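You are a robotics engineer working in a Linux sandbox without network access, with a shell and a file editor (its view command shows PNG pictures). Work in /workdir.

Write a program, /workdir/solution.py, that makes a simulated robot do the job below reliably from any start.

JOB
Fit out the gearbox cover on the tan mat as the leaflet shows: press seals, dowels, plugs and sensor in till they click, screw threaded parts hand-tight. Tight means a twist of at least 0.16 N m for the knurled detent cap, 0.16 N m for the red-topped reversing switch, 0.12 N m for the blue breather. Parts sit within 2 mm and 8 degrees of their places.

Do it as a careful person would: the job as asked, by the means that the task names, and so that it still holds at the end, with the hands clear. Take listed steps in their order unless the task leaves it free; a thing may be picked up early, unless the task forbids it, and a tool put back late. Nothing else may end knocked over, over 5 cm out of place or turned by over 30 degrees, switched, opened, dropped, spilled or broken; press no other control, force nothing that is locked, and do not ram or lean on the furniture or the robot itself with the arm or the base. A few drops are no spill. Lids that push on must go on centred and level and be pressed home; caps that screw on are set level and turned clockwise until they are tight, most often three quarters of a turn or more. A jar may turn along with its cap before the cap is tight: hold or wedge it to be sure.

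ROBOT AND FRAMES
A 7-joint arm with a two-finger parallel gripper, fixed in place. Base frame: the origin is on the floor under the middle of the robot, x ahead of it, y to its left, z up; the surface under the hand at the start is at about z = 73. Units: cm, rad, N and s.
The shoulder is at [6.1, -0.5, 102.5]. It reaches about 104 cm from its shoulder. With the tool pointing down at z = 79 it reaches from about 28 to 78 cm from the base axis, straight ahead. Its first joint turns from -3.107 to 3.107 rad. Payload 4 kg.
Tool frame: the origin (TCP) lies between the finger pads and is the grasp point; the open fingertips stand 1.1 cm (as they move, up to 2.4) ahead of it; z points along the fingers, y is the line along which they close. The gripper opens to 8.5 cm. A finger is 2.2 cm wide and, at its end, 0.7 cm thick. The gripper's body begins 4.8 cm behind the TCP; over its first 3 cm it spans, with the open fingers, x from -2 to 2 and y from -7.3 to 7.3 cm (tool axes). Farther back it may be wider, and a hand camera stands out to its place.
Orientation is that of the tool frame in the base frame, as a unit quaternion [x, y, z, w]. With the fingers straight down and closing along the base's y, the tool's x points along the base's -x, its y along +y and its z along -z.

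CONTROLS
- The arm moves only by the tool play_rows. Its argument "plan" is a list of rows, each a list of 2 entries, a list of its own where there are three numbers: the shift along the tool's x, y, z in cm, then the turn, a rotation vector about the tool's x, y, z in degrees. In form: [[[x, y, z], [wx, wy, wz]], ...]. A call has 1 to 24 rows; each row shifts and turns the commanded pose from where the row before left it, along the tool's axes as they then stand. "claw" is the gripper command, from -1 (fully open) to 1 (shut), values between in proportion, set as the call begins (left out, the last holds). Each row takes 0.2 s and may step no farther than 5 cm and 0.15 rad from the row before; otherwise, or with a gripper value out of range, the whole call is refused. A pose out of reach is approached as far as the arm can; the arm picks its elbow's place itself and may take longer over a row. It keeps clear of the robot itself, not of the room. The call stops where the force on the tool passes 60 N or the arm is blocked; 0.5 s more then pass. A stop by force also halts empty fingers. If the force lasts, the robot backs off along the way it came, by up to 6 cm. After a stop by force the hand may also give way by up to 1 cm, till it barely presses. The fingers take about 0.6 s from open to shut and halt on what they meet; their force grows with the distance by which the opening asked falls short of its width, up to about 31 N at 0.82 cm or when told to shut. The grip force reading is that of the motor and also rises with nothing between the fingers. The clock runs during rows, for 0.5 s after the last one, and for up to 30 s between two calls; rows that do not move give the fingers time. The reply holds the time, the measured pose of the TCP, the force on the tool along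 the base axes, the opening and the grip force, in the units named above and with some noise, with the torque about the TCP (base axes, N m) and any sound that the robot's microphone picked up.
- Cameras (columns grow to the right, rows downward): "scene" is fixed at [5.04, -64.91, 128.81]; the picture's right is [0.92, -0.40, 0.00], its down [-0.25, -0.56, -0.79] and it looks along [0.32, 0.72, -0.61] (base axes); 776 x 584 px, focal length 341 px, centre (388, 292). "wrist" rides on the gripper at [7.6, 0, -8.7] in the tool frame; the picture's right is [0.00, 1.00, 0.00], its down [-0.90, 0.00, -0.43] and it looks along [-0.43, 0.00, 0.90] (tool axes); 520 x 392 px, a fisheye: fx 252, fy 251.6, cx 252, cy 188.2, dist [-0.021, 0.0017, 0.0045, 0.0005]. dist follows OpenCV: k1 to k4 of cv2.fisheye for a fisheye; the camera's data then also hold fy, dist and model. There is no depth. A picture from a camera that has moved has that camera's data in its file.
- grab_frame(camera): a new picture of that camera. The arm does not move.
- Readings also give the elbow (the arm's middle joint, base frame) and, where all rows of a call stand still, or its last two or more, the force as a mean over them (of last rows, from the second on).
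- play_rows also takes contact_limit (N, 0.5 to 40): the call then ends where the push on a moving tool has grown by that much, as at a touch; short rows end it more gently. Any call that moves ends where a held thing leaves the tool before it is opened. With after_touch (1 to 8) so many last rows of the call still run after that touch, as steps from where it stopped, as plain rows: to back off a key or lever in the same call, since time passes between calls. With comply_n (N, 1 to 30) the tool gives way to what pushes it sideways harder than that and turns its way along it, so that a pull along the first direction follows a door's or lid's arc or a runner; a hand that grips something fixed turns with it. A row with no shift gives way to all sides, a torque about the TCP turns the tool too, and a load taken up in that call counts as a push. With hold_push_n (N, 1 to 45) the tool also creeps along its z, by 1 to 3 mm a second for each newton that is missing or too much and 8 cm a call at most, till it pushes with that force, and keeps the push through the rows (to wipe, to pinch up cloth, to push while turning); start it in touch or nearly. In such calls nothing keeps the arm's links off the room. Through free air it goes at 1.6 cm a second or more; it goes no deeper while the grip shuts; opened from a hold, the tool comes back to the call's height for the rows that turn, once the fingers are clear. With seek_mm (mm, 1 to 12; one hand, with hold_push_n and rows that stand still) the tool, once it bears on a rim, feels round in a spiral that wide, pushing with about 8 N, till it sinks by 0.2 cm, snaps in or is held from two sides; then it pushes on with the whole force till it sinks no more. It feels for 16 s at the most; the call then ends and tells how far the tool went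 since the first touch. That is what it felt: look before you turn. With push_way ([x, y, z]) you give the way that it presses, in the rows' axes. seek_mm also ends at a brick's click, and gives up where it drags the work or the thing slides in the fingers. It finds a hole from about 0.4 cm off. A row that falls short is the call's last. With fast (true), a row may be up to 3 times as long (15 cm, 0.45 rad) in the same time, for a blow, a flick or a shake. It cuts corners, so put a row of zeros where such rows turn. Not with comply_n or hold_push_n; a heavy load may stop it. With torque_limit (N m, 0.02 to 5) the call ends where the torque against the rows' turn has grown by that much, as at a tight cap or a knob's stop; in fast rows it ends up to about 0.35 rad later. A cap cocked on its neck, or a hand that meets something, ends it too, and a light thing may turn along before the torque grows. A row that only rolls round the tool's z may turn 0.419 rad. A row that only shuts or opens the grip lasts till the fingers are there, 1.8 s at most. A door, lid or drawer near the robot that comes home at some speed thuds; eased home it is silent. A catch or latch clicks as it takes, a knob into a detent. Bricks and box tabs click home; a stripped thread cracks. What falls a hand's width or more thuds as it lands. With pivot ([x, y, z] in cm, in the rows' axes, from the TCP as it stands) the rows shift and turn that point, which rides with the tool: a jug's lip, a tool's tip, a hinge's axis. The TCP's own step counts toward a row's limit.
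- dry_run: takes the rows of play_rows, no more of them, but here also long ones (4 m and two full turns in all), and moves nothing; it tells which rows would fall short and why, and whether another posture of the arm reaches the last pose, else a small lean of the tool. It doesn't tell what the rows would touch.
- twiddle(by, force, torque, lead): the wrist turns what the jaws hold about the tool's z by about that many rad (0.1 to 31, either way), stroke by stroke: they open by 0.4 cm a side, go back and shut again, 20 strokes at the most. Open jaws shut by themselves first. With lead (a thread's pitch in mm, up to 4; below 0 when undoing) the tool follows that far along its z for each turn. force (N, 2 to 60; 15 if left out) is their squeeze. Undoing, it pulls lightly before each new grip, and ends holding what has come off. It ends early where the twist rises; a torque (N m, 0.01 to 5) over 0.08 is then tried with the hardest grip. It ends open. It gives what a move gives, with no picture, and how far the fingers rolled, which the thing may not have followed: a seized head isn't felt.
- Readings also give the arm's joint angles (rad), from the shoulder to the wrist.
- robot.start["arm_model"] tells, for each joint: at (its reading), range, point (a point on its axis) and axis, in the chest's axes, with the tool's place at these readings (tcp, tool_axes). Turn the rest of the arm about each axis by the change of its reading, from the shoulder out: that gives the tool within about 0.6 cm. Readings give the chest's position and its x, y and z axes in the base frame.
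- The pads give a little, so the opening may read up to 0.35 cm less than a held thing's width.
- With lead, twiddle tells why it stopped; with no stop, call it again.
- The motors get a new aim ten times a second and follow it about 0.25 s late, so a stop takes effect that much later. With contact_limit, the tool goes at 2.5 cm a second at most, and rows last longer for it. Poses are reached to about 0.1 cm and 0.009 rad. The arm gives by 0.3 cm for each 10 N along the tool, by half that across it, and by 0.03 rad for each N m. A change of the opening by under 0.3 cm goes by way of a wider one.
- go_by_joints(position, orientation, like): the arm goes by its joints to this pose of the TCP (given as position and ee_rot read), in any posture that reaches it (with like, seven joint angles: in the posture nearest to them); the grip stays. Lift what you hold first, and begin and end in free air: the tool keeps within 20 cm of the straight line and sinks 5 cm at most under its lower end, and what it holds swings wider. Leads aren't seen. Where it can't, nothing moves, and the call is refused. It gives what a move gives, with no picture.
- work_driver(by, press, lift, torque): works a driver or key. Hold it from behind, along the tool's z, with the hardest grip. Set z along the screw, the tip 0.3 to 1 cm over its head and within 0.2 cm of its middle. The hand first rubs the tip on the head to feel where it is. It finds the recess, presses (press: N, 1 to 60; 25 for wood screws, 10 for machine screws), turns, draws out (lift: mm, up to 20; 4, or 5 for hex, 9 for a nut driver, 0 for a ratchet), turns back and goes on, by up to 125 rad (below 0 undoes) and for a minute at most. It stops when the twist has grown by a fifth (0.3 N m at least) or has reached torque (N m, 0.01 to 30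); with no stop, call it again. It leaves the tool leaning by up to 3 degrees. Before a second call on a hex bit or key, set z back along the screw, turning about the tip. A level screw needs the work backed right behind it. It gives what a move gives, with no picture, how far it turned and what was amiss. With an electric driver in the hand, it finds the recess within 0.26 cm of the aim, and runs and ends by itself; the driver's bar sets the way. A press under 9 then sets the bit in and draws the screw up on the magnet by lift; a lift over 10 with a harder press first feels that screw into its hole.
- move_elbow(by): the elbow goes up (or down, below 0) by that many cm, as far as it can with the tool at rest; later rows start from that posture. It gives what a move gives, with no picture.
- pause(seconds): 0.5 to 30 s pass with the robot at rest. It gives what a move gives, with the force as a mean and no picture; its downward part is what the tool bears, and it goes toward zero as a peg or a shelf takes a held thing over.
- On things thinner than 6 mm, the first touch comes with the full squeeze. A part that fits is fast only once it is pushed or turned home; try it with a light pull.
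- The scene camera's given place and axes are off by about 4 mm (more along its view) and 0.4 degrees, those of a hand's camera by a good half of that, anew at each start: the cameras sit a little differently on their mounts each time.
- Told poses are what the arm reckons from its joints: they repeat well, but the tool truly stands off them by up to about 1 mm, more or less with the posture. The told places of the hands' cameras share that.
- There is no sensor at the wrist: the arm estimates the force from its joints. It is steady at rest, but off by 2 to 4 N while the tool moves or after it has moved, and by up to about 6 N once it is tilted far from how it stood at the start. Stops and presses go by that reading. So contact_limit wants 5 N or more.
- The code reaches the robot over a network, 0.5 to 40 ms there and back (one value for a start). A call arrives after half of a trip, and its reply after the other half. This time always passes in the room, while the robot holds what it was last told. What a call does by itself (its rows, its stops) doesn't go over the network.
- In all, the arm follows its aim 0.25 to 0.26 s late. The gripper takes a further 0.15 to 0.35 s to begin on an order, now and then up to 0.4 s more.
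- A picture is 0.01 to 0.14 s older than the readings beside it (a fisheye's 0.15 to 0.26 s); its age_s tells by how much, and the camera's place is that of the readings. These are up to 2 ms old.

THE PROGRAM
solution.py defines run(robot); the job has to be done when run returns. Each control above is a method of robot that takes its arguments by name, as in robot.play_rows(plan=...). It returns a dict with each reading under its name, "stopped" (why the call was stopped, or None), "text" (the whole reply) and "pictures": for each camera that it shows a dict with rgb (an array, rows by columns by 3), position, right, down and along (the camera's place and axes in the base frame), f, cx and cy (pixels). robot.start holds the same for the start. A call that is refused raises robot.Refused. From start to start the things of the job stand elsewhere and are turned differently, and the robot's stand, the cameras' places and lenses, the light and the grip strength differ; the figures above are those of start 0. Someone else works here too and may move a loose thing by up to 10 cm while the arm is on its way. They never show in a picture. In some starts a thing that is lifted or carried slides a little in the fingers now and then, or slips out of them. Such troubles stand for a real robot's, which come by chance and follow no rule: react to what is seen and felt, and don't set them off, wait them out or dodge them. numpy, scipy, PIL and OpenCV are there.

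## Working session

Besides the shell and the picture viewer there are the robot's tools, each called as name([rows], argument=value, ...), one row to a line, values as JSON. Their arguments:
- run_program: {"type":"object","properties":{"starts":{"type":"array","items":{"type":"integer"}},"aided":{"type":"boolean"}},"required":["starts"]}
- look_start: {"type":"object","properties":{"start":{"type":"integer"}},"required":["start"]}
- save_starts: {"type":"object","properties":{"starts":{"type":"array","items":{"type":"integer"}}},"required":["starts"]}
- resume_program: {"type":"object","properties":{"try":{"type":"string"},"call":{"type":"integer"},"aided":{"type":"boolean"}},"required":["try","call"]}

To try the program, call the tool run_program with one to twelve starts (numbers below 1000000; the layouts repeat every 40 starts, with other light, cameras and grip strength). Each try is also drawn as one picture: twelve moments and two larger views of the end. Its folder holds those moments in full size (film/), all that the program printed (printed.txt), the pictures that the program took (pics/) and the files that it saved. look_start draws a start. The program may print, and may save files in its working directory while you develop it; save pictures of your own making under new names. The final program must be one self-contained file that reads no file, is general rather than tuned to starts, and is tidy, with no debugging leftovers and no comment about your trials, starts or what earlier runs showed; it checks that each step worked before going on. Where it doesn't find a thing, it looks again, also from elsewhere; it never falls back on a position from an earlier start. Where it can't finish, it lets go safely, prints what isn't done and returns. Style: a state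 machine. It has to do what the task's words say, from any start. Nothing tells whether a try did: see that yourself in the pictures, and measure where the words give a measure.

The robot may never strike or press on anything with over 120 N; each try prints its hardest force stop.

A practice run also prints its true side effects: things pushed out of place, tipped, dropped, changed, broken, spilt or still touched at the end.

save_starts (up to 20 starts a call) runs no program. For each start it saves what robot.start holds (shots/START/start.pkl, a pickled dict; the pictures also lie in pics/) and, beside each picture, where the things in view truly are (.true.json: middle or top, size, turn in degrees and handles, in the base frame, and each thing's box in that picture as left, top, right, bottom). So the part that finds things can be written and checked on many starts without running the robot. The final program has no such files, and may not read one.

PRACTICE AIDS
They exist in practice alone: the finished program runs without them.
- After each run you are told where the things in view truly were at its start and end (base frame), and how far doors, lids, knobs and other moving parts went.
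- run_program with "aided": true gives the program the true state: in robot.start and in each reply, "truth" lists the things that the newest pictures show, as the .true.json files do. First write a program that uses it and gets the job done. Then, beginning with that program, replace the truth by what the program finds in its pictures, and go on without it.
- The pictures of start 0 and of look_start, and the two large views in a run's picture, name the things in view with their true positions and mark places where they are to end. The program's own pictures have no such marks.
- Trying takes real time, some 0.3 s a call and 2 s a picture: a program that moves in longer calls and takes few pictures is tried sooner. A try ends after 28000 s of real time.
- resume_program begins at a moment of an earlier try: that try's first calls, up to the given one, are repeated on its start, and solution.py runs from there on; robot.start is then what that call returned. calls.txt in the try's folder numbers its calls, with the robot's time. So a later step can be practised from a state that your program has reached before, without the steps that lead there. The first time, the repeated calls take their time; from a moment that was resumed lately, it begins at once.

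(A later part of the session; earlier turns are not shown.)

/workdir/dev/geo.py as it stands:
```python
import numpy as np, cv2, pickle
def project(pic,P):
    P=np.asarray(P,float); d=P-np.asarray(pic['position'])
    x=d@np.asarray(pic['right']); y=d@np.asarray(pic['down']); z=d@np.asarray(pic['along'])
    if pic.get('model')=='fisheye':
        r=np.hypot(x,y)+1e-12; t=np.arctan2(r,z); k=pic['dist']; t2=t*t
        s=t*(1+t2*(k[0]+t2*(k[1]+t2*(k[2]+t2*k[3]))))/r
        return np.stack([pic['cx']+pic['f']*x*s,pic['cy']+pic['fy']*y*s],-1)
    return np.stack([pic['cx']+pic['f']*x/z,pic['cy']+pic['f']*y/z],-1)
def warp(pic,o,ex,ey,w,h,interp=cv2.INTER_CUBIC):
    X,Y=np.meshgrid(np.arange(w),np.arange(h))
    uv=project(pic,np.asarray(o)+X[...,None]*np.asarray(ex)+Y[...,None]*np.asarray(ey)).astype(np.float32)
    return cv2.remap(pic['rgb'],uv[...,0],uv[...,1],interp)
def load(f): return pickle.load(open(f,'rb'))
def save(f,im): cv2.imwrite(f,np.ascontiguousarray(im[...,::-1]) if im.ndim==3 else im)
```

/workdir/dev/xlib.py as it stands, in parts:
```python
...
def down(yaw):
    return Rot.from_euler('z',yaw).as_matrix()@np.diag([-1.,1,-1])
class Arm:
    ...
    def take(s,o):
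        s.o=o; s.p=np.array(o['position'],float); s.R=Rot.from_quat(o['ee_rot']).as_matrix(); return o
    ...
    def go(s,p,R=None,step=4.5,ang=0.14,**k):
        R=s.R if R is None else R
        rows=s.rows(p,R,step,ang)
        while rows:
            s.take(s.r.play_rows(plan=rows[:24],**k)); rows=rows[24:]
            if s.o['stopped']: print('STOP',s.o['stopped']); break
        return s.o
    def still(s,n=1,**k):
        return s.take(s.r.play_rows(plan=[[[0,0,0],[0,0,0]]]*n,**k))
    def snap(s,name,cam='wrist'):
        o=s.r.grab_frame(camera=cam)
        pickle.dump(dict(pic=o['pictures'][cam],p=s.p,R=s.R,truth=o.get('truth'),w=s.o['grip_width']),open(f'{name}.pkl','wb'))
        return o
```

View /workdir/pics/a.png

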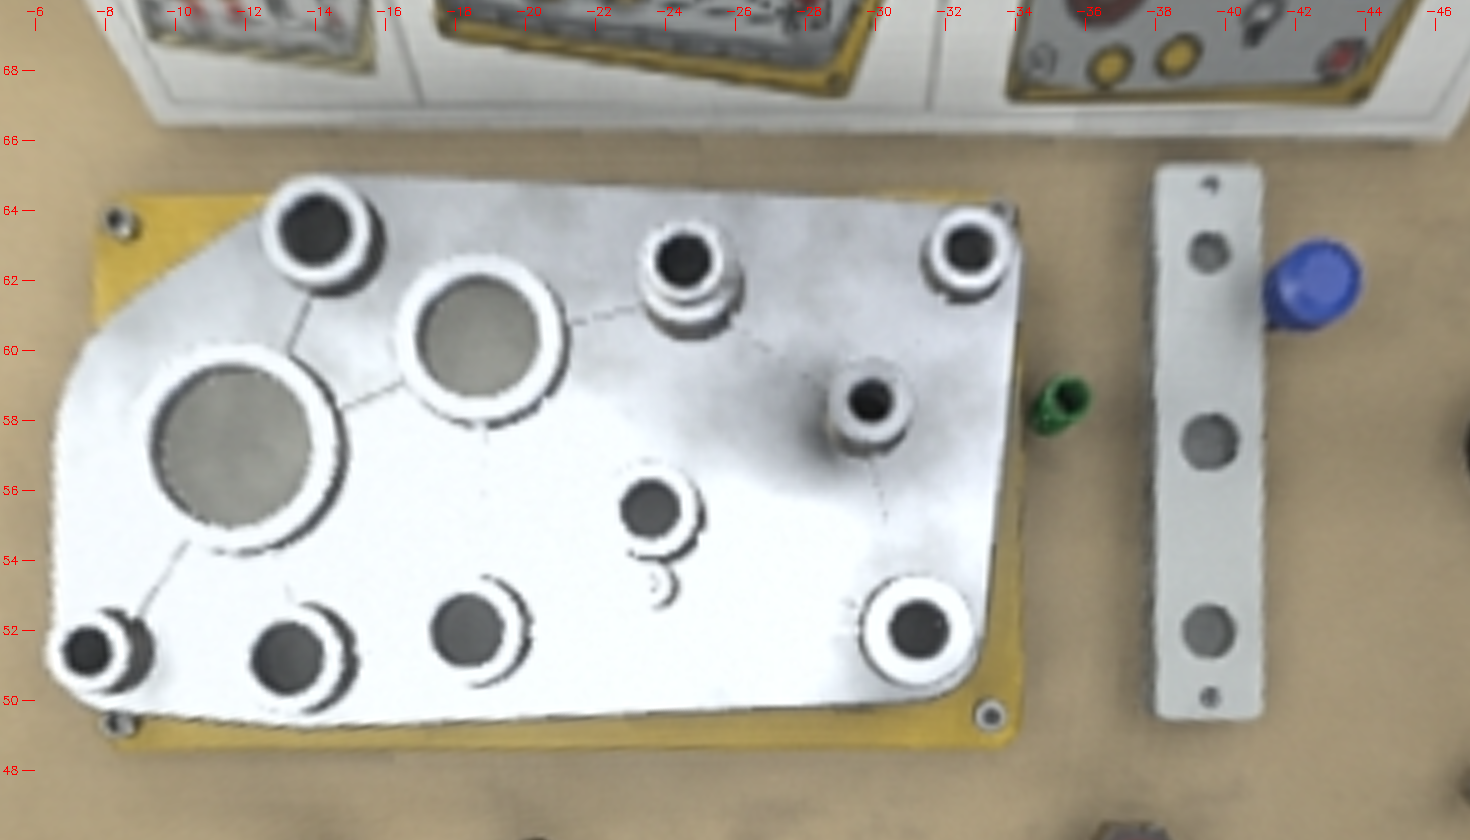

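```bash
cd /workdir/dev; cat > ba.py <<'E'
from geo import *
from scipy.optimize import least_squares
from scipy.spatial.transform import Rotation as Rot
from scipy.ndimage import map_coordinates, gaussian_filter
import sys
names='big small plugA plugB plugC dowA dowB detent breather switch sensor'.split()
B=np.array([[57.3,-11.6,77,2.35],[60.4,-18.6,77,1.75],[63.5,-13.9,77,1.05],[51.2,-13.2,77,1.05],[52,-18.3,77,1.05],[51.4,-7.5,77,.7],[62.9,-32.7,77,.7],[62.6,-24.5,77,.8],[58.6,-29.9,77,.65],[52,-31.2,77,.9],[55.5,-23.6,77,.9]])
D=[load(f'../runs/005_start3/c{i}.pkl') for i in list(range(11))+[18,19,20,21]]
def corr(pic,c):
    A=np.stack([pic['right'],pic['down'],pic['along']],1)
    A2=A@Rot.from_rotvec(c[3:]).as_matrix()
    return dict(pic,position=pic['position']+A@c[:3],right=A2[:,0],down=A2[:,1],along=A2[:,2])
def rays(pic,uv):
    x=(uv[...,0]-pic['cx'])/pic['f']; y=(uv[...,1]-pic['cy'])/pic['fy']; rd=np.hypot(x,y)+1e-12; t=rd.copy(); k=pic['dist']
    for _ in range(6):
        t2=t*t; t=rd/(1+t2*(k[0]+t2*(k[1]+t2*(k[2]+t2*k[3]))))
    s=np.sin(t)/rd
    return (x*s)[...,None]*pic['right']+(y*s)[...,None]*pic['down']+np.cos(t)[...,None]*pic['along']
def onplane(pic,uv,z):
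    d=rays(pic,uv); return pic['position']+d*((z-pic['position'][2])/d[...,2])[...,None]
# initial heights by scanning along the first view's ray
ang=np.linspace(0,2*np.pi,32,endpoint=False); U=np.stack([np.cos(ang),np.sin(ang),0*ang],1)
G=[gaussian_filter(d['pic']['rgb'].astype(float).mean(2),0.6) for d in D]
def samp(g,uv): return map_coordinates(g,[uv[...,1],uv[...,0]],order=1,mode='nearest')
def vis(uv): return (uv[...,1]>3)&((uv[...,1]<222))&(np.hypot(uv[...,0]-260,uv[...,1]-196)<255)
c0=D[0]['pic']['position']
for b in B:
    best=[]
    for z in np.arange(75,80,0.1):
        P=c0+(b[:3]-c0)*(z-c0[2])/(77-c0[2]); sc=0
        for d,g in zip(D,G):
            o=project(d['pic'],P+U*(b[3]+.15)); i=project(d['pic'],P+U*(b[3]-.15))
            if vis(o).all(): sc+=(samp(g,o)-samp(g,i)).mean()
        best.append((sc,*P))
    b[:3]=max(best)[1:]
c=np.zeros(6)
for it,w in enumerate((0.35,0.25,0.15,0.12)):
    obs=[]
    for k,(d,g) in enumerate(zip(D,G)):
        pic=corr(d['pic'],c)
        for j,b in enumerate(B):
            rr=b[3]+np.linspace(-w,w,29)
            uv=project(pic,b[:3]+U[:,None]*rr[None,:,None])
            if not vis(uv).all(): continue
            pr=samp(g,uv); gr=np.gradient(pr,axis=1).clip(0)
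            m=gr.argmax(1); wt=(gr-0.6*gr.max(1,keepdims=True)).clip(0)+1e-9
            r=(wt*rr).sum(1)/wt.sum(1); ok=(m>0)&(m<28)
            obs.append((k,j,project(pic,b[:3]+U*r[:,None])[ok]))
    def res(x):
        Bx=x[6:50].reshape(11,4); out=[]; pics=[corr(d['pic'],x[:6]) for d in D]
        for k,j,uv in obs:
            P=onplane(pics[k],uv,Bx[j,2]); dist=np.linalg.norm(Bx[j,:3]-pics[k]['position'])
            e=(np.linalg.norm(P[:,:2]-Bx[j,:2],axis=1)-Bx[j,3])*252/dist
            out.append(e-0.8*e.mean())
        return np.concatenate(out+[x[:3]/0.25*0.5,x[3:6]/0.005*.5])
    r=least_squares(res,np.r_[c,B.ravel()],loss='soft_l1',f_scale=0.3,x_scale=np.r_[.1,.1,.1,.01,.01,.01,np.ones(44)*.1])
    c=r.x[:6]; B=r.x[6:].reshape(11,4)
    print(len(obs),np.round(c,4),np.sqrt(np.mean(r.fun**2)))
for n,b in zip(names,B): print(n,np.round(b,3))
pickle.dump((c,B),open('ba3.pkl','wb'))
E
python3 ba.py
```

```text
103 [ 1.032e-01  1.190e-01 -5.883e-01 -1.600e-03  6.000e-04  5.000e-04] 0.30156584963501915
103 [ 1.045e-01  1.047e-01 -5.607e-01 -1.600e-03  6.000e-04  5.000e-04] 0.30589545502761917
103 [ 1.055e-01  1.074e-01 -5.680e-01 -1.600e-03  6.000e-04  5.000e-04] 0.2949633682915194
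103 [ 1.056e-01  8.300e-02 -5.189e-01 -1.600e-03  7.000e-04  5.000e-04] 0.2740337191482275
big [ 57.289 -11.118  76.948   2.412]
small [ 60.474 -18.311  76.929   1.817]
plugA [ 63.468 -13.725  77.23    1.055]
plugB [ 51.101 -12.919  77.241   1.078]
plugC [ 51.906 -18.101  77.219   1.081]
dowA [51.296 -7.217 77.339  0.734]
dowB [ 62.866 -32.585  77.317   0.725]
detent [ 62.075 -24.494  78.549   0.788]
breather [ 58.298 -29.695  78.227   0.654]
switch [ 51.907 -31.084  77.605   0.853]
sensor [ 55.297 -23.49   78.016   0.854]
```

```bash
cd /workdir
cat >> dev/xlib.py <<'E'
def tip(w): return -3.3+np.sqrt(32.5-(w/2-0.63)**2)
def claw(w): return float(np.clip(1-2*w/8.5,-1,1))
def az(p): return np.arctan2(p[1]+0.5,p[0]-6.1)
def brief(o):
    return 't%.1f p%s f%s tq%s w%.2f gf%.1f'%(o['t'],o['position'],o['contact_force'],o['wrist_torque'],o['grip_width'],o['grip_force'])
def extra(o):
    keys=('t:','position:','ee_rot','contact_force','wrist_torque','grip_width','grip_force','joint angles','elbow','joints allow','chest ','truth')
    return ' | '.join(l for l in o['text'].split('\n') if not l.startswith(keys))
def log(tag,o): print(tag,brief(o),extra(o),flush=True)
def canon(a):
    p=np.array([45,0,108.]); 
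    a.go([a.p[0],a.p[1],108])
    o=a.take(a.r.go_by_joints(position=p.tolist(),orientation=Rot.from_matrix(down(np.pi)).as_quat().tolist(),like=[0,0.3,0,1.5,0,1.3,0]))
    log('canon',o); print(o['joint angles'])
E
cat > dev/x3.py <<'E'
def run(robot):
    a=Arm(robot)
    T=robot.start['truth']; S=robot.start['pictures']['scene']
    canon(a)
    a.go([50,0,80],down(np.pi)); log('at',a.o)
    for i in range(2): log('still',a.still(1))
    for d in (0.05,0.05,0.05,-0.05,-0.05,-0.1,0.2):
        log('dy%.2f'%d,a.take(robot.play_rows(plan=[[[0,d,0],[0,0,0]]])))
    for w in (8.5,6,3,0):
        a.go([52,0,77],down(np.pi),claw=claw(w)); a.still(5); log('w%.1f'%w,a.o); a.snap(f'w{w}')
        log('touch',a.go([52,0,72.5],step=0.3,contact_limit=6)); log('rest',a.still(3))
    a.go([50,0,86])
    H=dict(large_ball_bearing=(4.7,73.7,180),small_ball_bearing=(3.5,73.7,150),detent_plunger=(0.9,75.3,130),green_detent_spring=(1.4,74.5,90),large_oil_seal=(5.7,73.5,200),small_oil_seal=(4.5,73.5,140),hollow_dowel=(1.4,74.2,180),yellow_port_plug=(3,73.9,180),knurled_detent_cap=(3.1,74.2,180),black_speed_sensor=(2,76.0,173),red_topped_reversing_switch=(2.7,74.6,152),blue_breather=(2.5,75.2,90))
    for n,(d,z,yaw) in H.items():
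        ts=[t for t in T if t['name'].replace(' ','_').replace('-','_')==n]
        t=min(ts,key=lambda t:np.hypot(*t['centre'][:2]))
        p=np.array([*t['centre'][:2],z+tip(d)]); R=down(np.radians(yaw))
        a.go([p[0],p[1],86],R,claw=claw(min(8.5,d+1.8))); a.go(p+[0,0,4],R); a.go(p+[0,0,4],R); a.snap('pre_'+n)
        log(n+' down',a.go(p,R,step=1))
        log('grip',a.still(1,claw=1)); a.go(p+[0,0,8],R); log('up',a.o); a.snap('hand_'+n)
        hz=np.array([S['along'][0],S['along'][1],0]); hz/=np.linalg.norm(hz)
        los=hz*np.cos(0.4)-np.array([0,0,np.sin(0.4)])
        q=S['position']+los*20
        yv=np.cross([0,0,1],hz); Rs=np.stack([los,-yv,np.cross(los,-yv)],1)
        Rs=Rs@Rot.from_euler('x',-0.6).as_matrix()
        if Rs[:,2]@np.array([np.cos(az(q)),np.sin(az(q)),0])<0: Rs=Rs@Rot.from_euler('x',1.2).as_matrix()
        a.go([45,-20,105],down(np.pi)); a.go(q,Rs); a.still(1); log('show',a.o); a.snap('side_'+n,'scene')
        a.go([45,-20,105],down(np.pi)); a.go(p+[0,0,10],R); a.go(p+[0,0,1],R); a.go(p+[0,0,0.03],R,step=0.5)
        log('open',a.still(3,claw=claw(min(8.5,d+1.8)))); a.go([p[0],p[1],86],R)
E
cat dev/xlib.py dev/x3.py > solution.py
```

```text
(no output)
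```

run_program(starts=[3], aided=true)

```text
start 3: the program ran to its end; ended at 340 s after 249 calls; force stops 0; side effects: none; picture: runs/006_start3/film.png
truly, at the start (base frame, cm): large ball bearing middle [60.9, 5.4, 73.8], turned -150.0 degrees; small ball bearing middle [39.5, -28.7, 73.7], turned -177.0 degrees; detent plunger middle [46.9, -50.2, 74.9], turned 158.0 degrees; green detent spring middle [59.1, -36.0, 74.3], turned 111.0 degrees; large oil seal middle [41.8, 15.9, 73.6], turned 32.0 degrees; small oil seal middle [58.0, -52.1, 73.6], turned -88.0 degrees; hollow dowel middle [44.5, -19.1, 74.1], turned -15.0 degrees; hollow dowel middle [40.9, -47.8, 74.1], turned 70.0 degrees; yellow port plug middle [80.8, 5.8, 73.8], turned 72.0 degrees; yellow port plug middle [50.7, 16.7, 73.8], turned -77.0 degrees; yellow port plug middle [43.3, -12.1, 73.8], turned -59.0 degrees; knurled detent cap middle [48.3, 8.1, 74.3], turned 7.0 degrees; black speed sensor middle [38.8, -36.9, 75.2], turned 173.0 degrees; red-topped reversing switch middle [44.6, -38.3, 74.6], turned 152.0 degrees; blue breather middle [62.5, -43.4, 74.7], turned -16.0 degrees; gearbox cover leaflet middle [77.9, -28.0, 86.3], turned -91.0 degrees
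truly, at the end (base frame, cm): large ball bearing middle [61.0, 5.4, 73.8], turned -150.0 degrees; small ball bearing middle [39.7, -28.9, 73.7], turned -177.0 degrees; detent plunger middle [46.9, -50.3, 74.9], turned 158.0 degrees; green detent spring middle [59.2, -36.0, 74.3], turned 111.0 degrees; large oil seal middle [38.8, 10.9, 73.6], turned 32.0 degrees; small oil seal middle [58.0, -52.1, 73.6], turned -86.0 degrees; hollow dowel middle [44.6, -19.2, 74.1], turned -14.0 degrees; hollow dowel middle [40.9, -47.8, 74.1], turned 70.0 degrees; yellow port plug middle [80.8, 5.8, 73.8], turned 72.0 degrees; yellow port plug middle [50.7, 16.7, 73.8], turned -77.0 degrees; yellow port plug middle [43.3, -12.1, 73.8], turned -59.0 degrees; knurled detent cap middle [48.3, 8.2, 74.3], turned 7.0 degrees; black speed sensor middle [38.8, -36.7, 75.2], turned 173.0 degrees; red-topped reversing switch middle [44.5, -38.3, 74.6], turned 152.0 degrees; blue breather middle [62.6, -43.5, 74.7], turned -16.0 degrees; gearbox cover leaflet middle [77.9, -28.0, 86.3], turned -91.0 degrees
.95 gf21.1 
show t233.2 p[30.15, -33.41, 120.97] f[-0.1, -1.2, -0.3] tq[0.24, 0.0, -0.18] w2.95 gf20.6 mean force: [-0.03, -1.2, -0.34]
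open t242.0 p[43.35, -12.08, 76.2] f[-0.7, -0.9, -0.7] tq[0.14, -0.03, -0.05] w4.84 gf0.0 mean force: [-0.73, -0.85, -0.7]
knurled_detent_cap down t248.4 p[48.33, 8.13, 76.54] f[0.0, -0.1, 0.6] tq[0.17, -0.09, 0.06] w4.84 gf0.0 
grip t250.1 p[48.3, 8.15, 76.57] f[-0.1, 0.2, 1.0] tq[0.12, -0.05, 0.01] w3.08 gf20.8 mean force: [-0.05, 0.12, 0.91]
up t251.0 p[48.3, 8.06, 84.56] f[0.5, 0.0, -2.0] tq[0.12, 0.11, -0.23] w3.08 gf21.0 
show t256.4 p[30.21, -33.39, 121.0] f[0.2, -1.0, -2.4] tq[0.33, -0.02, 0.03] w3.08 gf20.6 mean force: [0.23, -0.98, -2.41]
open t264.9 p[48.23, 8.15, 76.56] f[0.4, -0.5, -0.9] tq[0.11, -0.03, 0.04] w4.92 gf0.0 mean force: [0.38, -0.46, -1.02]
black_speed_sensor down t273.2 p[38.83, -36.83, 78.37] f[1.4, -0.3, -0.1] tq[0.16, 0.06, 0.13] w3.79 gf0.0 
grip t274.6 p[38.83, -36.83, 78.38] f[1.3, -0.2, 0.2] tq[0.05, 0.11, 0.11] w1.68 gf20.4 mean force: [1.28, -0.16, -0.01]
up t275.5 p[38.79, -36.99, 86.4] f[0.2, 0.6, -2.0] tq[0.06, 0.1, -0.1] w1.68 gf20.8 
show t280.5 p[30.25, -33.46, 120.88] f[0.0, 0.0, -1.7] tq[0.11, -0.03, -0.1] w1.68 gf20.8 mean force: [-0.04, 0.03, -1.84]
open t289.2 p[38.86, -36.85, 78.45] f[0.6, 1.6, -1.1] tq[-0.23, 0.09, -0.22] w3.76 gf0.0 mean force: [0.65, 1.48, -0.81]
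red_topped_reversing_switch down t295.9 p[44.66, -38.31, 77.01] f[0.9, 0.2, -0.8] tq[0.02, 0.14, 0.09] w4.49 gf0.1 
grip t297.6 p[44.66, -38.31, 77.02] f[0.6, -0.1, -0.8] tq[0.0, 0.12, 0.02] w2.68 gf20.6 mean force: [0.67, 0.04, -0.85]
up t298.6 p[44.61, -38.23, 84.97] f[0.0, 0.0, -0.9] tq[-0.08, -0.1, -0.11] w2.68 gf21.0 
show t304.1 p[30.17, -33.42, 120.94] f[1.5, -0.6, -0.7] tq[0.15, 0.07, -0.32] w2.68 gf21.0 mean force: [1.45, -0.52, -0.8]
open t313.1 p[44.62, -38.33, 77.05] f[-0.4, 0.2, -1.0] tq[0.12, -0.08, -0.04] w4.51 gf0.0 mean force: [-0.4, 0.37, -1.23]
blue_breather down t320.8 p[62.55, -43.42, 77.6] f[0.7, 0.1, -1.0] tq[0.08, 0.06, -0.11] w4.32 gf0.1 
grip t322.1 p[62.56, -43.42, 77.72] f[0.8, -0.6, 1.4] tq[0.12, -0.01, -0.14] w2.48 gf20.5 mean force: [0.65, -0.19, -0.12]
up t323.1 p[62.48, -43.32, 85.46] f[-0.2, 0.6, -1.1] tq[-0.03, -0.02, 0.09] w2.48 gf20.5 
show t329.6 p[30.23, -33.43, 121.04] f[0.8, -0.2, -0.9] tq[0.19, 0.02, -0.26] w2.48 gf21.1 mean force: [0.73, -0.2, -0.83]
open t339.0 p[62.54, -43.48, 77.63] f[0.0, -0.7, -0.1] tq[0.19, -0.05, -0.06] w4.28 gf0.1 mean force: [-0.17, -0.84, 0.33]
```

```bash
cd /workdir; head -32 runs/*6_start3/printed.txt
```

```text
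canon t8.9 p[44.99, -0.01, 107.97] f[0.5, -0.9, 0.1] tq[0.27, -0.17, -0.14] w8.52 gf0.1 
[-0.021, 0.19, -0.017, 1.536, -0.002, 1.414, 0.005]
at t10.8 p[50.03, -0.12, 80.01] f[0.8, 0.0, -0.4] tq[0.02, 0.06, -0.06] w8.52 gf0.1 
still t11.6 p[50.0, -0.1, 80.01] f[0.6, -0.1, -0.1] tq[0.09, -0.09, -0.13] w8.52 gf0.0 mean force: [0.5, -0.13, -0.24]
still t12.3 p[50.01, -0.1, 80.02] f[0.5, -0.2, 0.0] tq[0.1, -0.15, -0.14] w8.52 gf0.1 mean force: [0.52, -0.14, -0.13]
dy0.05 t13.0 p[50.0, -0.1, 80.01] f[0.4, -0.2, -0.1] tq[0.09, -0.2, -0.15] w8.52 gf0.1 
dy0.05 t13.8 p[50.08, -0.15, 80.02] f[0.5, -0.3, -0.1] tq[0.09, -0.07, -0.1] w8.52 gf0.0 
dy0.05 t14.5 p[50.03, -0.26, 80.0] f[0.9, -0.1, -0.2] tq[-0.05, 0.0, 0.01] w8.52 gf0.1 
dy-0.05 t15.2 p[50.04, -0.25, 80.02] f[0.8, 0.1, -0.2] tq[-0.03, -0.08, 0.01] w8.52 gf0.1 
dy-0.05 t15.9 p[50.09, -0.13, 80.03] f[1.0, 0.3, -0.2] tq[-0.07, -0.07, -0.01] w8.52 gf0.1 
dy-0.10 t16.7 p[50.04, -0.01, 80.03] f[1.2, -0.8, -0.2] tq[0.14, 0.02, 0.07] w8.52 gf0.1 
dy0.20 t17.4 p[50.05, -0.24, 80.04] f[1.2, -0.6, 0.3] tq[0.29, 0.2, -0.02] w8.52 gf0.1 
w8.5 t19.7 p[51.99, 0.05, 76.94] f[-0.4, 0.1, -0.1] tq[0.05, -0.02, -0.08] w8.52 gf0.0 mean force: [-0.48, 0.03, -0.05]
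STOP stopped in row 4: the force on the tool changed by as much as was asked; the commanded pose now lies on the row's line, as far along as the tool got
touch t21.1 p[52.0, 0.12, 76.34] f[0.6, 1.6, 0.2] tq[0.04, -0.02, -0.22] w8.47 gf0.0 stopped in row 4: the force on the tool changed by as much as was asked; the commanded pose now lies on the row's line, as far along as the tool got
rest t22.2 p[52.0, 0.08, 76.34] f[0.6, 1.4, 0.0] tq[0.08, 0.06, -0.19] w8.47 gf0.1 mean force: [0.58, 1.53, 0.06]
w6.0 t24.9 p[51.96, -0.07, 76.98] f[0.4, -0.4, -0.1] tq[0.18, -0.02, -0.09] w6.00 gf0.0 mean force: [0.35, -0.33, -0.05]
STOP stopped in row 10: the force on the tool changed by as much as was asked; the commanded pose now lies on the row's line, as far along as the tool got
touch t27.4 p[51.99, -0.08, 74.9] f[-0.6, -0.3, 0.8] tq[0.13, -0.04, -0.01] w6.00 gf0.0 stopped in row 10: the force on the tool changed by as much as was asked; the commanded pose now lies on the row's line, as far along as the tool got
rest t28.6 p[51.99, -0.08, 74.9] f[-0.7, -0.4, 0.5] tq[0.15, -0.04, 0.02] w6.00 gf0.8 mean force: [-0.63, -0.37, 0.48]
w3.0 t31.3 p[51.94, -0.04, 76.92] f[0.8, -0.9, 0.1] tq[0.24, 0.16, -0.02] w3.00 gf0.1 mean force: [0.84, -0.86, 0.21]
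STOP stopped in row 8: the force on the tool changed by as much as was asked; the commanded pose now lies on the row's line, as far along as the tool got
touch t33.5 p[52.0, 0.02, 75.33] f[0.0, -0.6, 0.7] tq[0.15, 0.1, -0.08] w3.00 gf0.1 stopped in row 8: the force on the tool changed by as much as was asked; the commanded pose now lies on the row's line, as far along as the tool got
rest t34.7 p[52.0, 0.02, 75.34] f[0.0, -0.7, 0.2] tq[0.14, 0.07, -0.03] w3.00 gf0.3 mean force: [0.06, -0.63, 0.21]
w0.0 t37.4 p[51.99, 0.01, 77.0] f[0.9, -0.3, -0.9] tq[0.14, 0.17, -0.12] w0.00 gf16.8 mean force: [0.88, -0.38, -1.01]
STOP stopped in row 8: the force on the tool changed by as much as was asked; the commanded pose now lies on the row's line, as far along as the tool got
touch t39.6 p[51.97, 0.02, 75.36] f[0.6, -1.6, 0.5] tq[0.22, 0.07, 0.16] w0.00 gf16.0 stopped in row 8: the force on the tool changed by as much as was asked; the commanded pose now lies on the row's line, as far along as the tool got
rest t40.8 p[51.98, 0.02, 75.36] f[0.6, -1.5, -0.1] tq[0.18, 0.01, 0.12] w0.00 gf16.7 mean force: [0.56, -1.58, 0.06]
large_ball_bearing down t46.4 p[60.86, 5.32, 75.72] f[-0.3, -1.8, 0.3] tq[0.44, -0.07, 0.13] w6.48 gf0.1 
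grip t48.2 p[60.87, 5.34, 75.74] f[-0.1, -1.9, 0.0] tq[0.43, -0.15, 0.1] w4.68 gf20.9 mean force: [-0.11, -1.91, 0.11]
up t49.3 p[60.93, 5.38, 83.9] f[0.4, 0.6, -1.1] tq[0.05, -0.05, 0.01] w4.68 gf20.4 
show t55.1 p[30.33, -33.42, 120.95] f[-0.7, -0.3, -1.9] tq[0.09, -0.07, -0.05] w4.68 gf21.0 mean force: [-0.64, -0.3, -1.86]
```

```bash
cd /workdir/dev; sed -n 33,68p ../runs/006_start3/printed.txt | cut -c1-110 | grep -v "^show\|^open"; python3 - <<'E'
from geo import *
import glob,pickle
ims=[];ims2=[]
for f in sorted(glob.glob('../runs/006_start3/side_*.pkl')):
    d=load(f); R=d['R']; c=d['p']+R[:,2]*2.2
    s=1/50
    im=warp(d['pic'],c-R[:,2]*3+R[:,1]*3.5,-R[:,1]*s,R[:,2]*s,350,350).copy()
    im=(255*(im/255)**0.6).astype(np.uint8)
    for k in range(8): cv2.line(im,(0,50*k),(12,50*k),(255,0,0))
    ims.append(im)
    d=load(f.replace('side_','hand_'))
    ims2.append(cv2.resize(d['pic']['rgb'][150:310,172:332],(350,350),interpolation=cv2.INTER_CUBIC))
save('../pics/a.png',np.vstack([np.hstack(ims[i:i+4]) for i in (0,4,8)]))
save('../pics/b.png',np.vstack([np.hstack(ims2[i:i+4]) for i in (0,4,8)]))
E
```

```text
small_ball_bearing down t72.6 p[39.41, -28.62, 75.96] f[0.6, 0.3, 1.1] tq[0.11, 0.05, 0.06] w5.35 gf0.1 
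grip t74.4 p[39.45, -28.67, 76.0] f[0.5, -0.7, 0.7] tq[0.22, 0.1, -0.18] w3.48 gf20.6 mean force: [0.58, -0.51
up t75.4 p[39.53, -28.68, 83.98] f[0.2, 0.4, 0.0] tq[-0.13, 0.03, -0.21] w3.48 gf20.4 
detent_plunger down t95.8 p[46.84, -50.18, 77.68] f[-0.9, 0.4, 0.2] tq[0.02, -0.29, -0.02] w2.71 gf0.0 
grip t96.9 p[46.83, -50.16, 77.79] f[-0.9, 0.1, -0.3] tq[0.09, -0.29, -0.06] w0.84 gf21.0 mean force: [-1.04, 
up t97.8 p[46.92, -50.11, 85.64] f[-0.9, -0.5, -1.4] tq[0.13, -0.07, -0.05] w0.84 gf20.8 
green_detent_spring down t117.8 p[59.08, -36.05, 76.87] f[0.7, 0.0, -1.3] tq[0.06, -0.02, 0.15] w3.19 gf0.0 
grip t118.9 p[59.1, -36.0, 76.88] f[1.2, -0.4, -1.3] tq[0.04, 0.11, -0.1] w1.44 gf21.0 mean force: [1.08, -0.2
up t120.0 p[59.11, -35.96, 84.93] f[0.9, 0.3, -0.7] tq[0.02, 0.06, -0.11] w1.44 gf21.1 
large_oil_seal down t145.0 p[41.81, 15.89, 75.43] f[0.0, -1.0, -0.9] tq[0.18, -0.05, 0.1] w7.48 gf0.0 
grip t146.5 p[41.78, 15.88, 75.41] f[0.3, -0.6, -0.4] tq[0.14, -0.11, -0.01] w0.00 gf16.6 mean force: [0.09, -
up t147.6 p[41.78, 15.93, 83.51] f[0.7, -1.3, -0.6] tq[0.17, 0.1, -0.14] w0.00 gf17.2 
small_oil_seal down t174.6 p[58.04, -52.07, 75.75] f[0.8, -0.4, -0.4] tq[0.1, 0.12, -0.13] w6.31 gf0.2 
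grip t176.8 p[58.01, -52.14, 76.01] f[1.3, -1.6, 3.8] tq[0.21, -0.03, -0.24] w2.52 gf20.3 mean force: [0.46, -
up t178.8 p[57.98, -51.97, 77.57] f[-0.1, -0.5, -1.5] tq[0.18, -0.1, -0.09] w2.48 gf20.6 out of reach, approac
hollow_dowel down t204.8 p[44.56, -19.1, 76.66] f[1.1, 0.2, -1.1] tq[0.09, 0.17, -0.01] w3.19 gf0.1 
grip t206.2 p[44.54, -19.14, 76.67] f[1.2, 0.0, -0.6] tq[0.08, 0.14, -0.03] w1.40 gf20.5 mean force: [1.24, 0.
up t207.1 p[44.54, -19.06, 84.66] f[0.4, -0.8, -1.5] tq[0.22, -0.14, -0.18] w1.40 gf20.8 
yellow_port_plug down t225.7 p[43.29, -12.07, 76.18] f[0.5, -1.1, 0.3] tq[0.21, 0.03, -0.02] w4.80 gf0.0 
grip t227.5 p[43.32, -12.08, 76.23] f[0.5, -0.7, -0.3] tq[0.13, 0.01, -0.03] w2.95 gf20.7 mean force: [0.56, -
up t228.4 p[43.31, -12.21, 84.23] f[0.5, -1.0, -0.9] tq[0.19, -0.04, -0.18] w2.95 gf21.1 
```

View /workdir/pics/a.png

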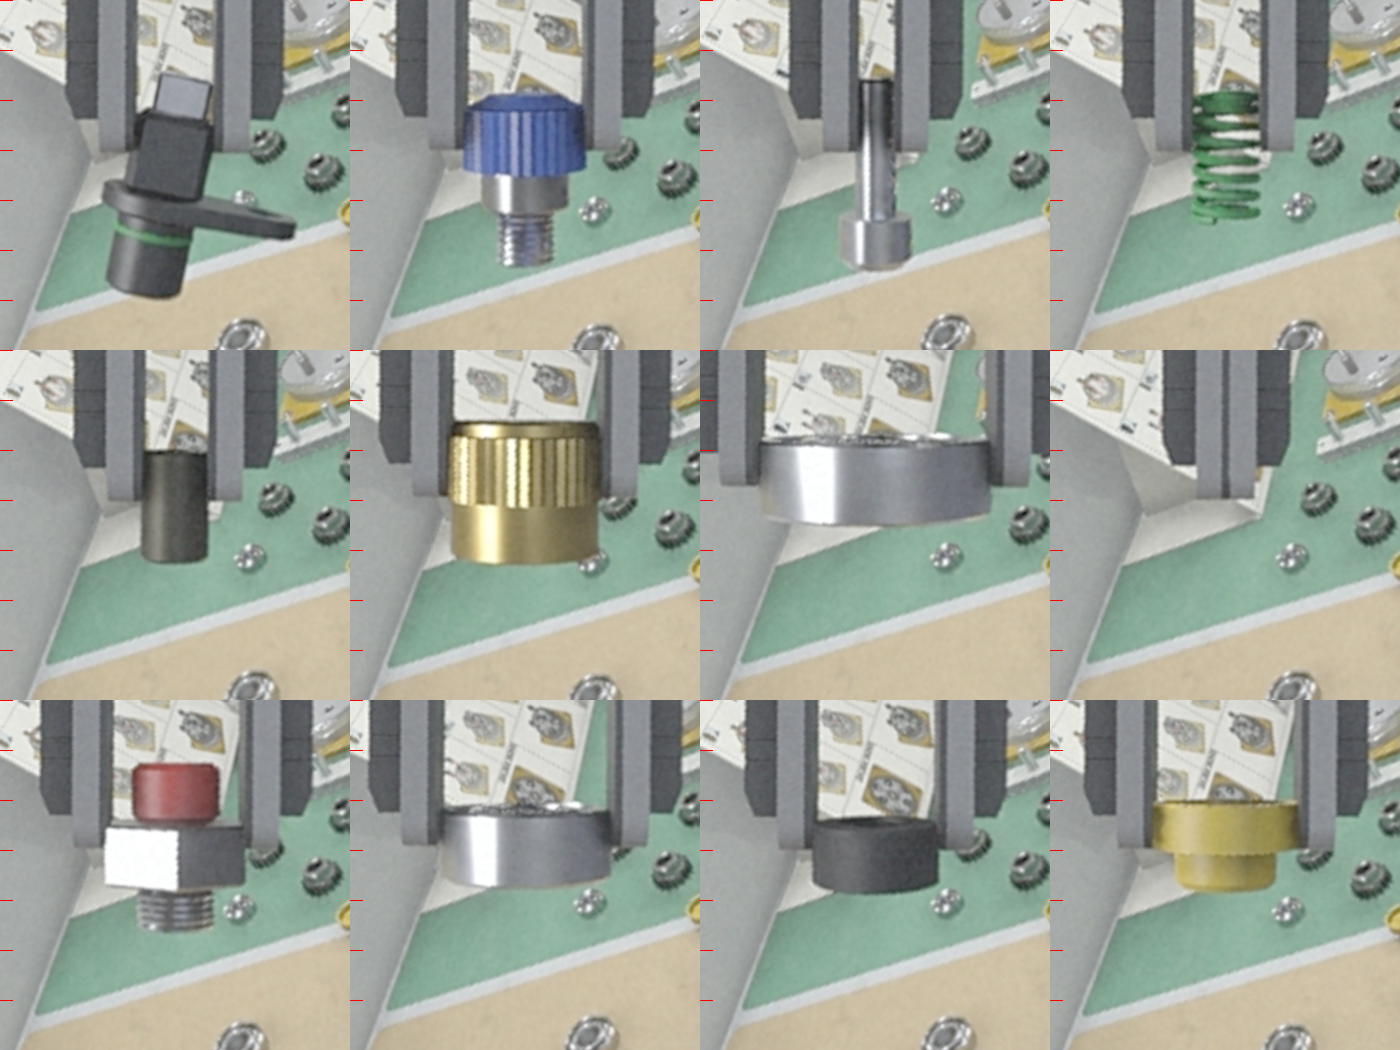

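View /workdir/pics/b.png

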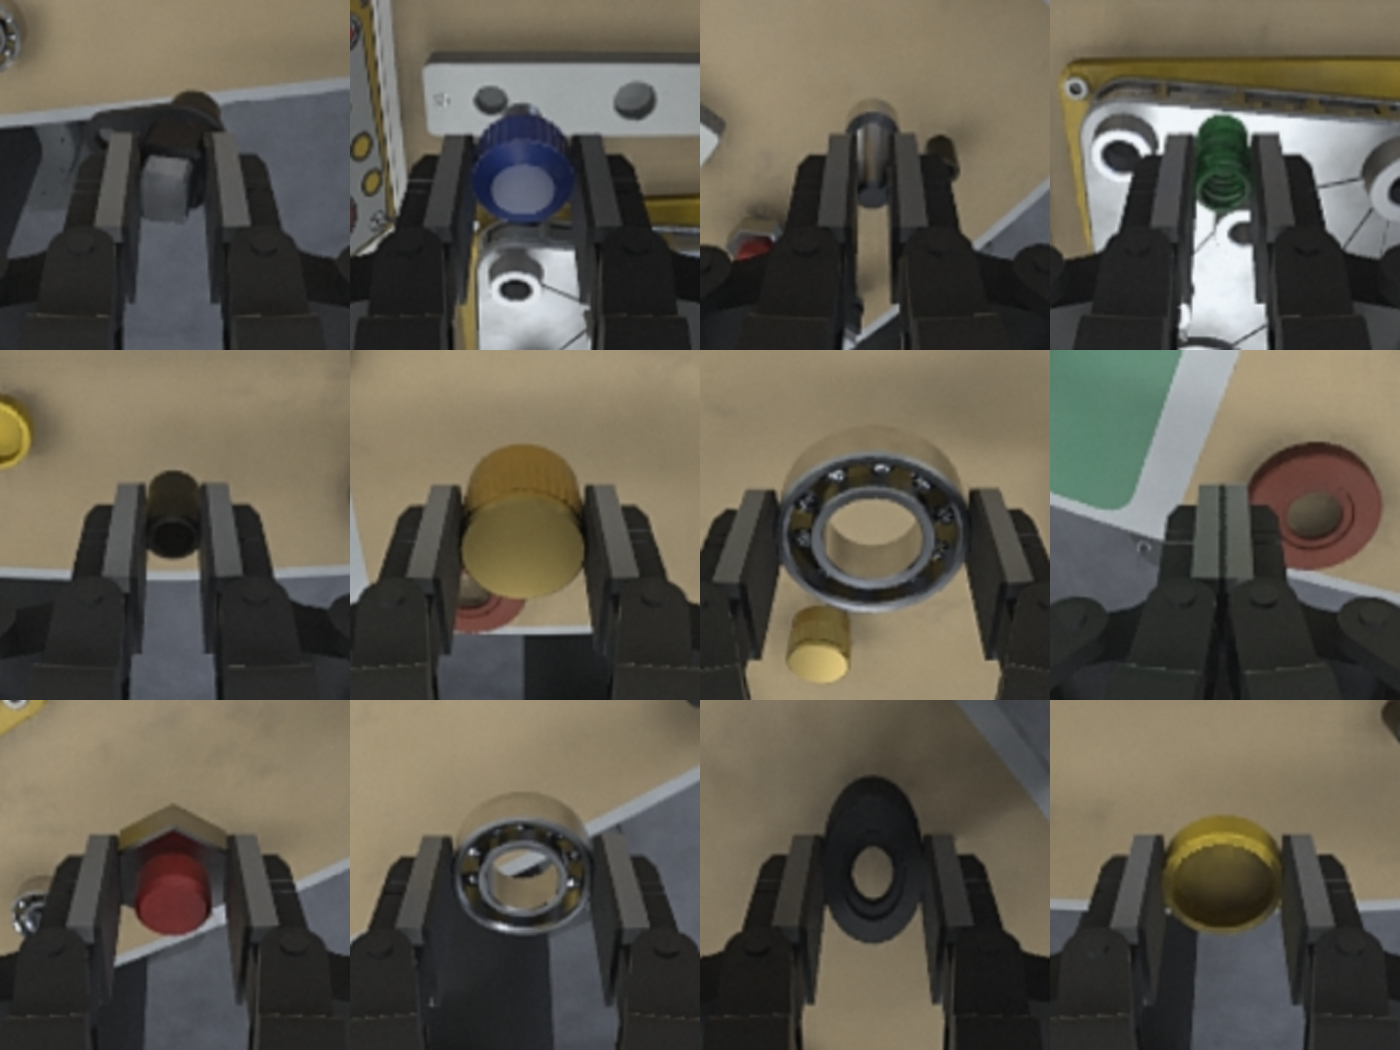

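```bash
cd /workdir
cat > dev/x4.py <<'E'
BORE=dict(big=(57.289,-11.118,76.948),small=(60.474,-18.311,76.929),plugA=(63.468,-13.725,77.23),plugB=(51.101,-12.919,77.241),plugC=(51.906,-18.101,77.219),dowA=(51.296,-7.217,77.339),dowB=(62.866,-32.585,77.317),detent=(62.075,-24.494,78.549),breather=(58.298,-29.695,78.227),switch=(51.907,-31.084,77.605),sensor=(55.297,-23.49,78.016))
def settle(a,p,R):
    for i in range(4):
        a.go(p,R)
        if np.linalg.norm((a.p-p)[:2])<0.04: break
def truth(a,name,near,tag):
    o=a.snap(tag)
    ts=[t for t in o['truth'] if t['name']==name]
    if not ts: print('unseen',name); return None
    t=min(ts,key=lambda t:np.linalg.norm(np.array(t['centre'][:2])-near[:2]))
    print('  truth',tag,t['centre'],t['yaw'],t['tilt'],t['foot_top_z']); return t
def pick(a,name,d,h,yaw,tag,w=0,near=None):
    ts=[t for t in a.r.start['truth'] if t['name']==name]
    t=min(ts,key=lambda t:np.linalg.norm(np.array(t['centre'][:2])-(near if near is not None else [0,0])))
    R=down(np.radians(yaw)); p=np.array([*t['centre'][:2],73+h+tip(d)])
    a.go([a.p[0],a.p[1],max(a.p[2],85)]); a.go([p[0],p[1],min(85,p[2]+5)],R,claw=claw(min(8.5,d+1.8)))
    t=truth(a,name,p,tag+'_pre'); p[:2]=t['centre'][:2]
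    if 'sensor' in name:
        y=np.radians(t['yaw']); p[:2]+=SGN*0.8*np.array([-np.sin(y),np.cos(y)])
    a.go(p+[0,0,2],R); settle(a,p,R); off=a.p-p
    a.still(3,claw=1 if not w else claw(w)); log(tag+' grip',a.o)
    a.go(p+[0,0,1.5],R); a.go([p[0]*.9,p[1]*.9,86],R); log(tag+' up',a.o); return R,a.R.T@off*[1,0,1]
def over(a,b,d,h,R,off,tag,dz=0.6):
    p=np.array(BORE[b])+[0,0,h+tip(d)]+R@off
    a.go([p[0],p[1],p[2]+3],R); settle(a,p+[0,0,dz],R); a.snap(tag+'_over'); log(tag+' over (rim at %.2f)'%p[2],a.o); return p
def leave(a,name,d,tag):
    a.still(3,claw=claw(d+1.0)); log(tag+' open',a.o); a.go(a.p+[0,0,5]); truth(a,name,a.p,tag+'_end')
SGN=1
def run(robot):
    a=Arm(robot); canon(a); P=np.pi
    for b,dy in (('big',2.7),('detent',0),('plugB',0)):
        p=np.array(BORE[b])+[0,dy,2.37]
        a.go([p[0],p[1],85],down(P),claw=claw(0.3)); a.go(p+[0,0,1]); a.go(p-[0,0,2],step=0.2,contact_limit=6); log('touch %s %.2f'%(b,p[2]),a.o); a.go(p+[0,0,5])
    for name,b,d,h,yaw in (('large ball bearing','big',4.7,0.7,180),('small ball bearing','small',3.5,0.7,150)):
        R,off=pick(a,name,d,h,yaw,b); p=over(a,b,d,h,R,off,b)
        log('seek',a.still(2,hold_push_n=10,seek_mm=4)); leave(a,name,d,b)
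    for name,b,d,h,yaw in (('large oil seal','big',5.7,0.4,200),('small oil seal','small',4.5,0.4,140)):
        R,off=pick(a,name,d,h,yaw,b+'seal',w=d-0.25); p=over(a,b,d,h,R,off,b+'seal',1.2)
        log('down',a.go(p-[0,0,0.6],step=0.15,contact_limit=5)); leave(a,name,d,b+'seal')
        p=np.array(BORE[b])+[0,0,2.35+2.5]; a.go(p,R,claw=claw(d*0.55)); settle(a,p,R)
        log('touch',a.go(p-[0,0,3],step=0.2,contact_limit=5))
        for f in (10,20,30): log('push%d'%f,a.still(8,hold_push_n=f))
        a.go(a.p+[0,0,5]); truth(a,name,a.p,b+'seal_pressed')
    for name,d,h,yaw in (('detent plunger',0.8,2.6,130),('green detent spring',1.4,1.7,90)):
        R,off=pick(a,name,d,h,yaw,name[:6]); R=down(np.radians(150)); p=over(a,'detent',d,h,R,off,name[:6],0.6 if d<1 else 2.2)
        log('down',a.go(p-[0,0,h-0.7],step=0.2,contact_limit=5)); leave(a,name,d,name[:6])
    for name,b,d,h,yaw,dz,tq in (('knurled detent cap','detent',3.1,1.3,180,2,0.2),('blue breather','breather',2.5,2.0,90,.6,0.15),('red-topped reversing switch','switch',2.7,1.2,152,.6,0.2)):
        R,off=pick(a,name,d,h,yaw,name[:3]); R=down(np.radians(150)); p=over(a,b,d,h,R,off,name[:3],dz)
        log('down',a.go(p-[0,0,1.5],step=0.15,contact_limit=5)); truth(a,name,a.p,name[:3]+'_set')
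        for i in range(3):
            log('twiddle',a.take(robot.twiddle(by=6.3,lead=1.5,torque=tq))); print(a.o['joint angles'],a.o['stopped']); truth(a,name,a.p,name[:3]+'_tw%d'%i)
            if 'tight' in a.o['text'] or a.o['stopped']: break
        leave(a,name,d,name[:3])
    for name,b,d,h,yaw,near in (('hollow dowel','dowA',1.4,1.3,180,(44,-19)),('yellow port plug','plugB',3.0,0.9,180,(43,-12))):
        R,off=pick(a,name,d,h,yaw,b,near=near); p=over(a,b,d,h,R,off,b)
        log('seek',a.still(2,hold_push_n=20,seek_mm=4)); leave(a,name,d,b)
E
cat dev/xlib.py dev/x4.py > solution.py
```

```text
(no output)
```

run_program(starts=[3], aided=true)

```text
start 3: the program ran to its end; ended at 586 s after 251 calls; force stops 0; side effects: none; picture: runs/007_start3/film.png
truly, at the start (base frame, cm): large ball bearing middle [60.9, 5.4, 73.8], turned -150.0 degrees; small ball bearing middle [39.5, -28.7, 73.7], turned -177.0 degrees; detent plunger middle [46.9, -50.2, 74.9], turned 158.0 degrees; green detent spring middle [59.1, -36.0, 74.3], turned 111.0 degrees; large oil seal middle [41.8, 15.9, 73.6], turned 32.0 degrees; small oil seal middle [58.0, -52.1, 73.6], turned -88.0 degrees; hollow dowel middle [44.5, -19.1, 74.1], turned -15.0 degrees; hollow dowel middle [40.9, -47.8, 74.1], turned 70.0 degrees; yellow port plug middle [80.8, 5.8, 73.8], turned 72.0 degrees; yellow port plug middle [50.7, 16.7, 73.8], turned -77.0 degrees; yellow port plug middle [43.3, -12.1, 73.8], turned -59.0 degrees; knurled detent cap middle [48.3, 8.1, 74.3], turned 7.0 degrees; black speed sensor middle [38.8, -36.9, 75.2], turned 173.0 degrees; red-topped reversing switch middle [44.6, -38.3, 74.6], turned 152.0 degrees; blue breather middle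 [62.5, -43.4, 74.7], turned -16.0 degrees; gearbox cover leaflet middle [77.9, -28.0, 86.3], turned -91.0 degrees
truly, at the end (base frame, cm): large ball bearing middle [57.4, -11.2, 77.0], turned -143.0 degrees; small ball bearing middle [60.6, -18.4, 76.9], turned -175.0 degrees; large oil seal middle [38.0, 13.7, 73.6], turned 26.0 degrees; small oil seal middle [60.6, -18.4, 77.5], turned -88.0 degrees; hollow dowel middle [51.4, -7.3, 77.7], turned -13.0 degrees; hollow dowel middle [40.9, -47.8, 74.1], turned 70.0 degrees; yellow port plug middle [80.8, 5.8, 73.8], turned 72.0 degrees; yellow port plug middle [50.7, 16.7, 73.8], turned -77.0 degrees; yellow port plug middle [51.2, -13.0, 77.3], turned -59.0 degrees; knurled detent cap middle [62.2, -24.6, 79.2], turned -14.0 degrees; black speed sensor middle [38.8, -36.9, 75.2], turned 173.0 degrees; red-topped reversing switch middle [52.0, -31.2, 78.4], turned 157.0 degrees; blue breather middle [58.4, -29.8, 78.8], turned 49.0 degrees; gearbox cover leaflet middle [77.9, -28.0, 86.3], turned -91.0 degrees; planet gear middle [54.5, 24.0, 74.2], turned -3.0 degrees; sun shaft bearing middle [63.5, 23.5, 73.6], turned -173.0 degrees
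0.1 mean force: [0.48, 0.55, -0.75] | fingers rolled: 6.301 | strokes: 3
[-0.143, 0.962, 0.857, 1.443, -0.757, 1.086, -2.559] None
  truth red_tw1 [52.0, -31.2, 78.5] 148.0 0 [76.9, 80.2]
twiddle t540.5 p[51.87, -31.18, 80.19] f[0.3, -1.0, -0.3] tq[0.2, 0.02, -0.1] w4.12 gf0.1 mean force: [0.13, -0.88, -0.19] | fingers rolled: 5.672 | strokes: 4 | stopped: the twist at the wrist rose to the torque asked for
[-0.279, 0.883, 0.574, 1.436, -0.517, 0.977, -1.506] the twist at the wrist rose to the torque asked for
  truth red_tw2 [52.0, -31.2, 78.4] 157.0 0 [76.7, 80.0]
red open t542.0 p[51.86, -31.18, 80.19] f[0.4, -0.9, -0.2] tq[0.19, 0.03, -0.09] w3.72 gf0.1 mean force: [0.39, -0.94, -0.24]
  truth red_end [52.0, -31.2, 78.4] 157.0 0 [76.7, 80.0]
  truth dowA_pre [44.5, -19.1, 74.1] -15.0 0 [73.0, 75.2]
dowA grip t553.4 p[44.51, -19.18, 76.78] f[1.6, -0.5, 1.4] tq[0.24, 0.09, -0.06] w1.40 gf20.8 mean force: [1.53, -0.26, 1.16]
dowA up t555.2 p[40.01, -17.16, 86.04] f[1.2, 0.1, -2.2] tq[0.05, 0.24, -0.24] w1.40 gf20.6 
dowA over (rim at 81.10) t557.3 p[51.3, -7.22, 81.83] f[1.1, 0.0, -0.9] tq[0.2, 0.09, -0.06] w1.40 gf20.8 
seek t561.4 p[51.45, -7.29, 79.72] f[0.6, 0.6, -0.9] tq[-0.03, 0.13, 0.18] w1.36 gf21.0 mean force: [0.78, 0.1, 6.41] | the tool went since the first touch: [0.09, -0.06, -1.02] | stopped in row 2: it sank and bears again, or is held from two sides; the commanded pose is now the measured one
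dowA open t563.0 p[51.45, -7.29, 79.72] f[0.9, 0.7, -0.8] tq[-0.04, 0.13, 0.1] w2.40 gf0.1 mean force: [0.81, 0.7, -0.75]
  truth dowA_end [51.4, -7.3, 77.7] -13.0 1 [76.6, 78.9]
  truth plugB_pre [43.3, -12.1, 73.8] -59.0 0 [73.0, 74.7]
plugB grip t571.0 p[43.35, -12.05, 76.18] f[0.5, -0.4, -0.8] tq[0.1, 0.0, -0.09] w2.95 gf21.3 mean force: [0.38, -0.42, -0.98]
plugB up t573.0 p[38.98, -10.88, 86.04] f[-0.3, -0.1, -1.8] tq[0.16, -0.11, -0.02] w2.95 gf21.1 
plugB over (rim at 80.43) t575.0 p[51.18, -12.91, 81.03] f[1.0, -0.2, 0.0] tq[0.14, 0.1, -0.12] w2.95 gf20.4 
seek t583.9 p[51.26, -12.97, 79.55] f[1.6, -0.8, 1.2] tq[-0.02, 0.09, -0.14] w2.95 gf20.8 mean force: [2.62, -0.58, 7.91] | the tool went since the first touch: [0.03, 0.0, -0.11] | heard: snap | stopped in row 2: it sank and bears again, or is held from two sides; the commanded pose is now the measured one
plugB open t585.4 p[51.26, -12.96, 79.55] f[1.2, -0.3, 0.1] tq[-0.03, 0.08, -0.09] w4.04 gf0.1 mean force: [1.41, -0.36, 0.33]
  truth plugB_end [51.2, -13.0, 77.3] -59.0 0 [76.4, 78.1]
```

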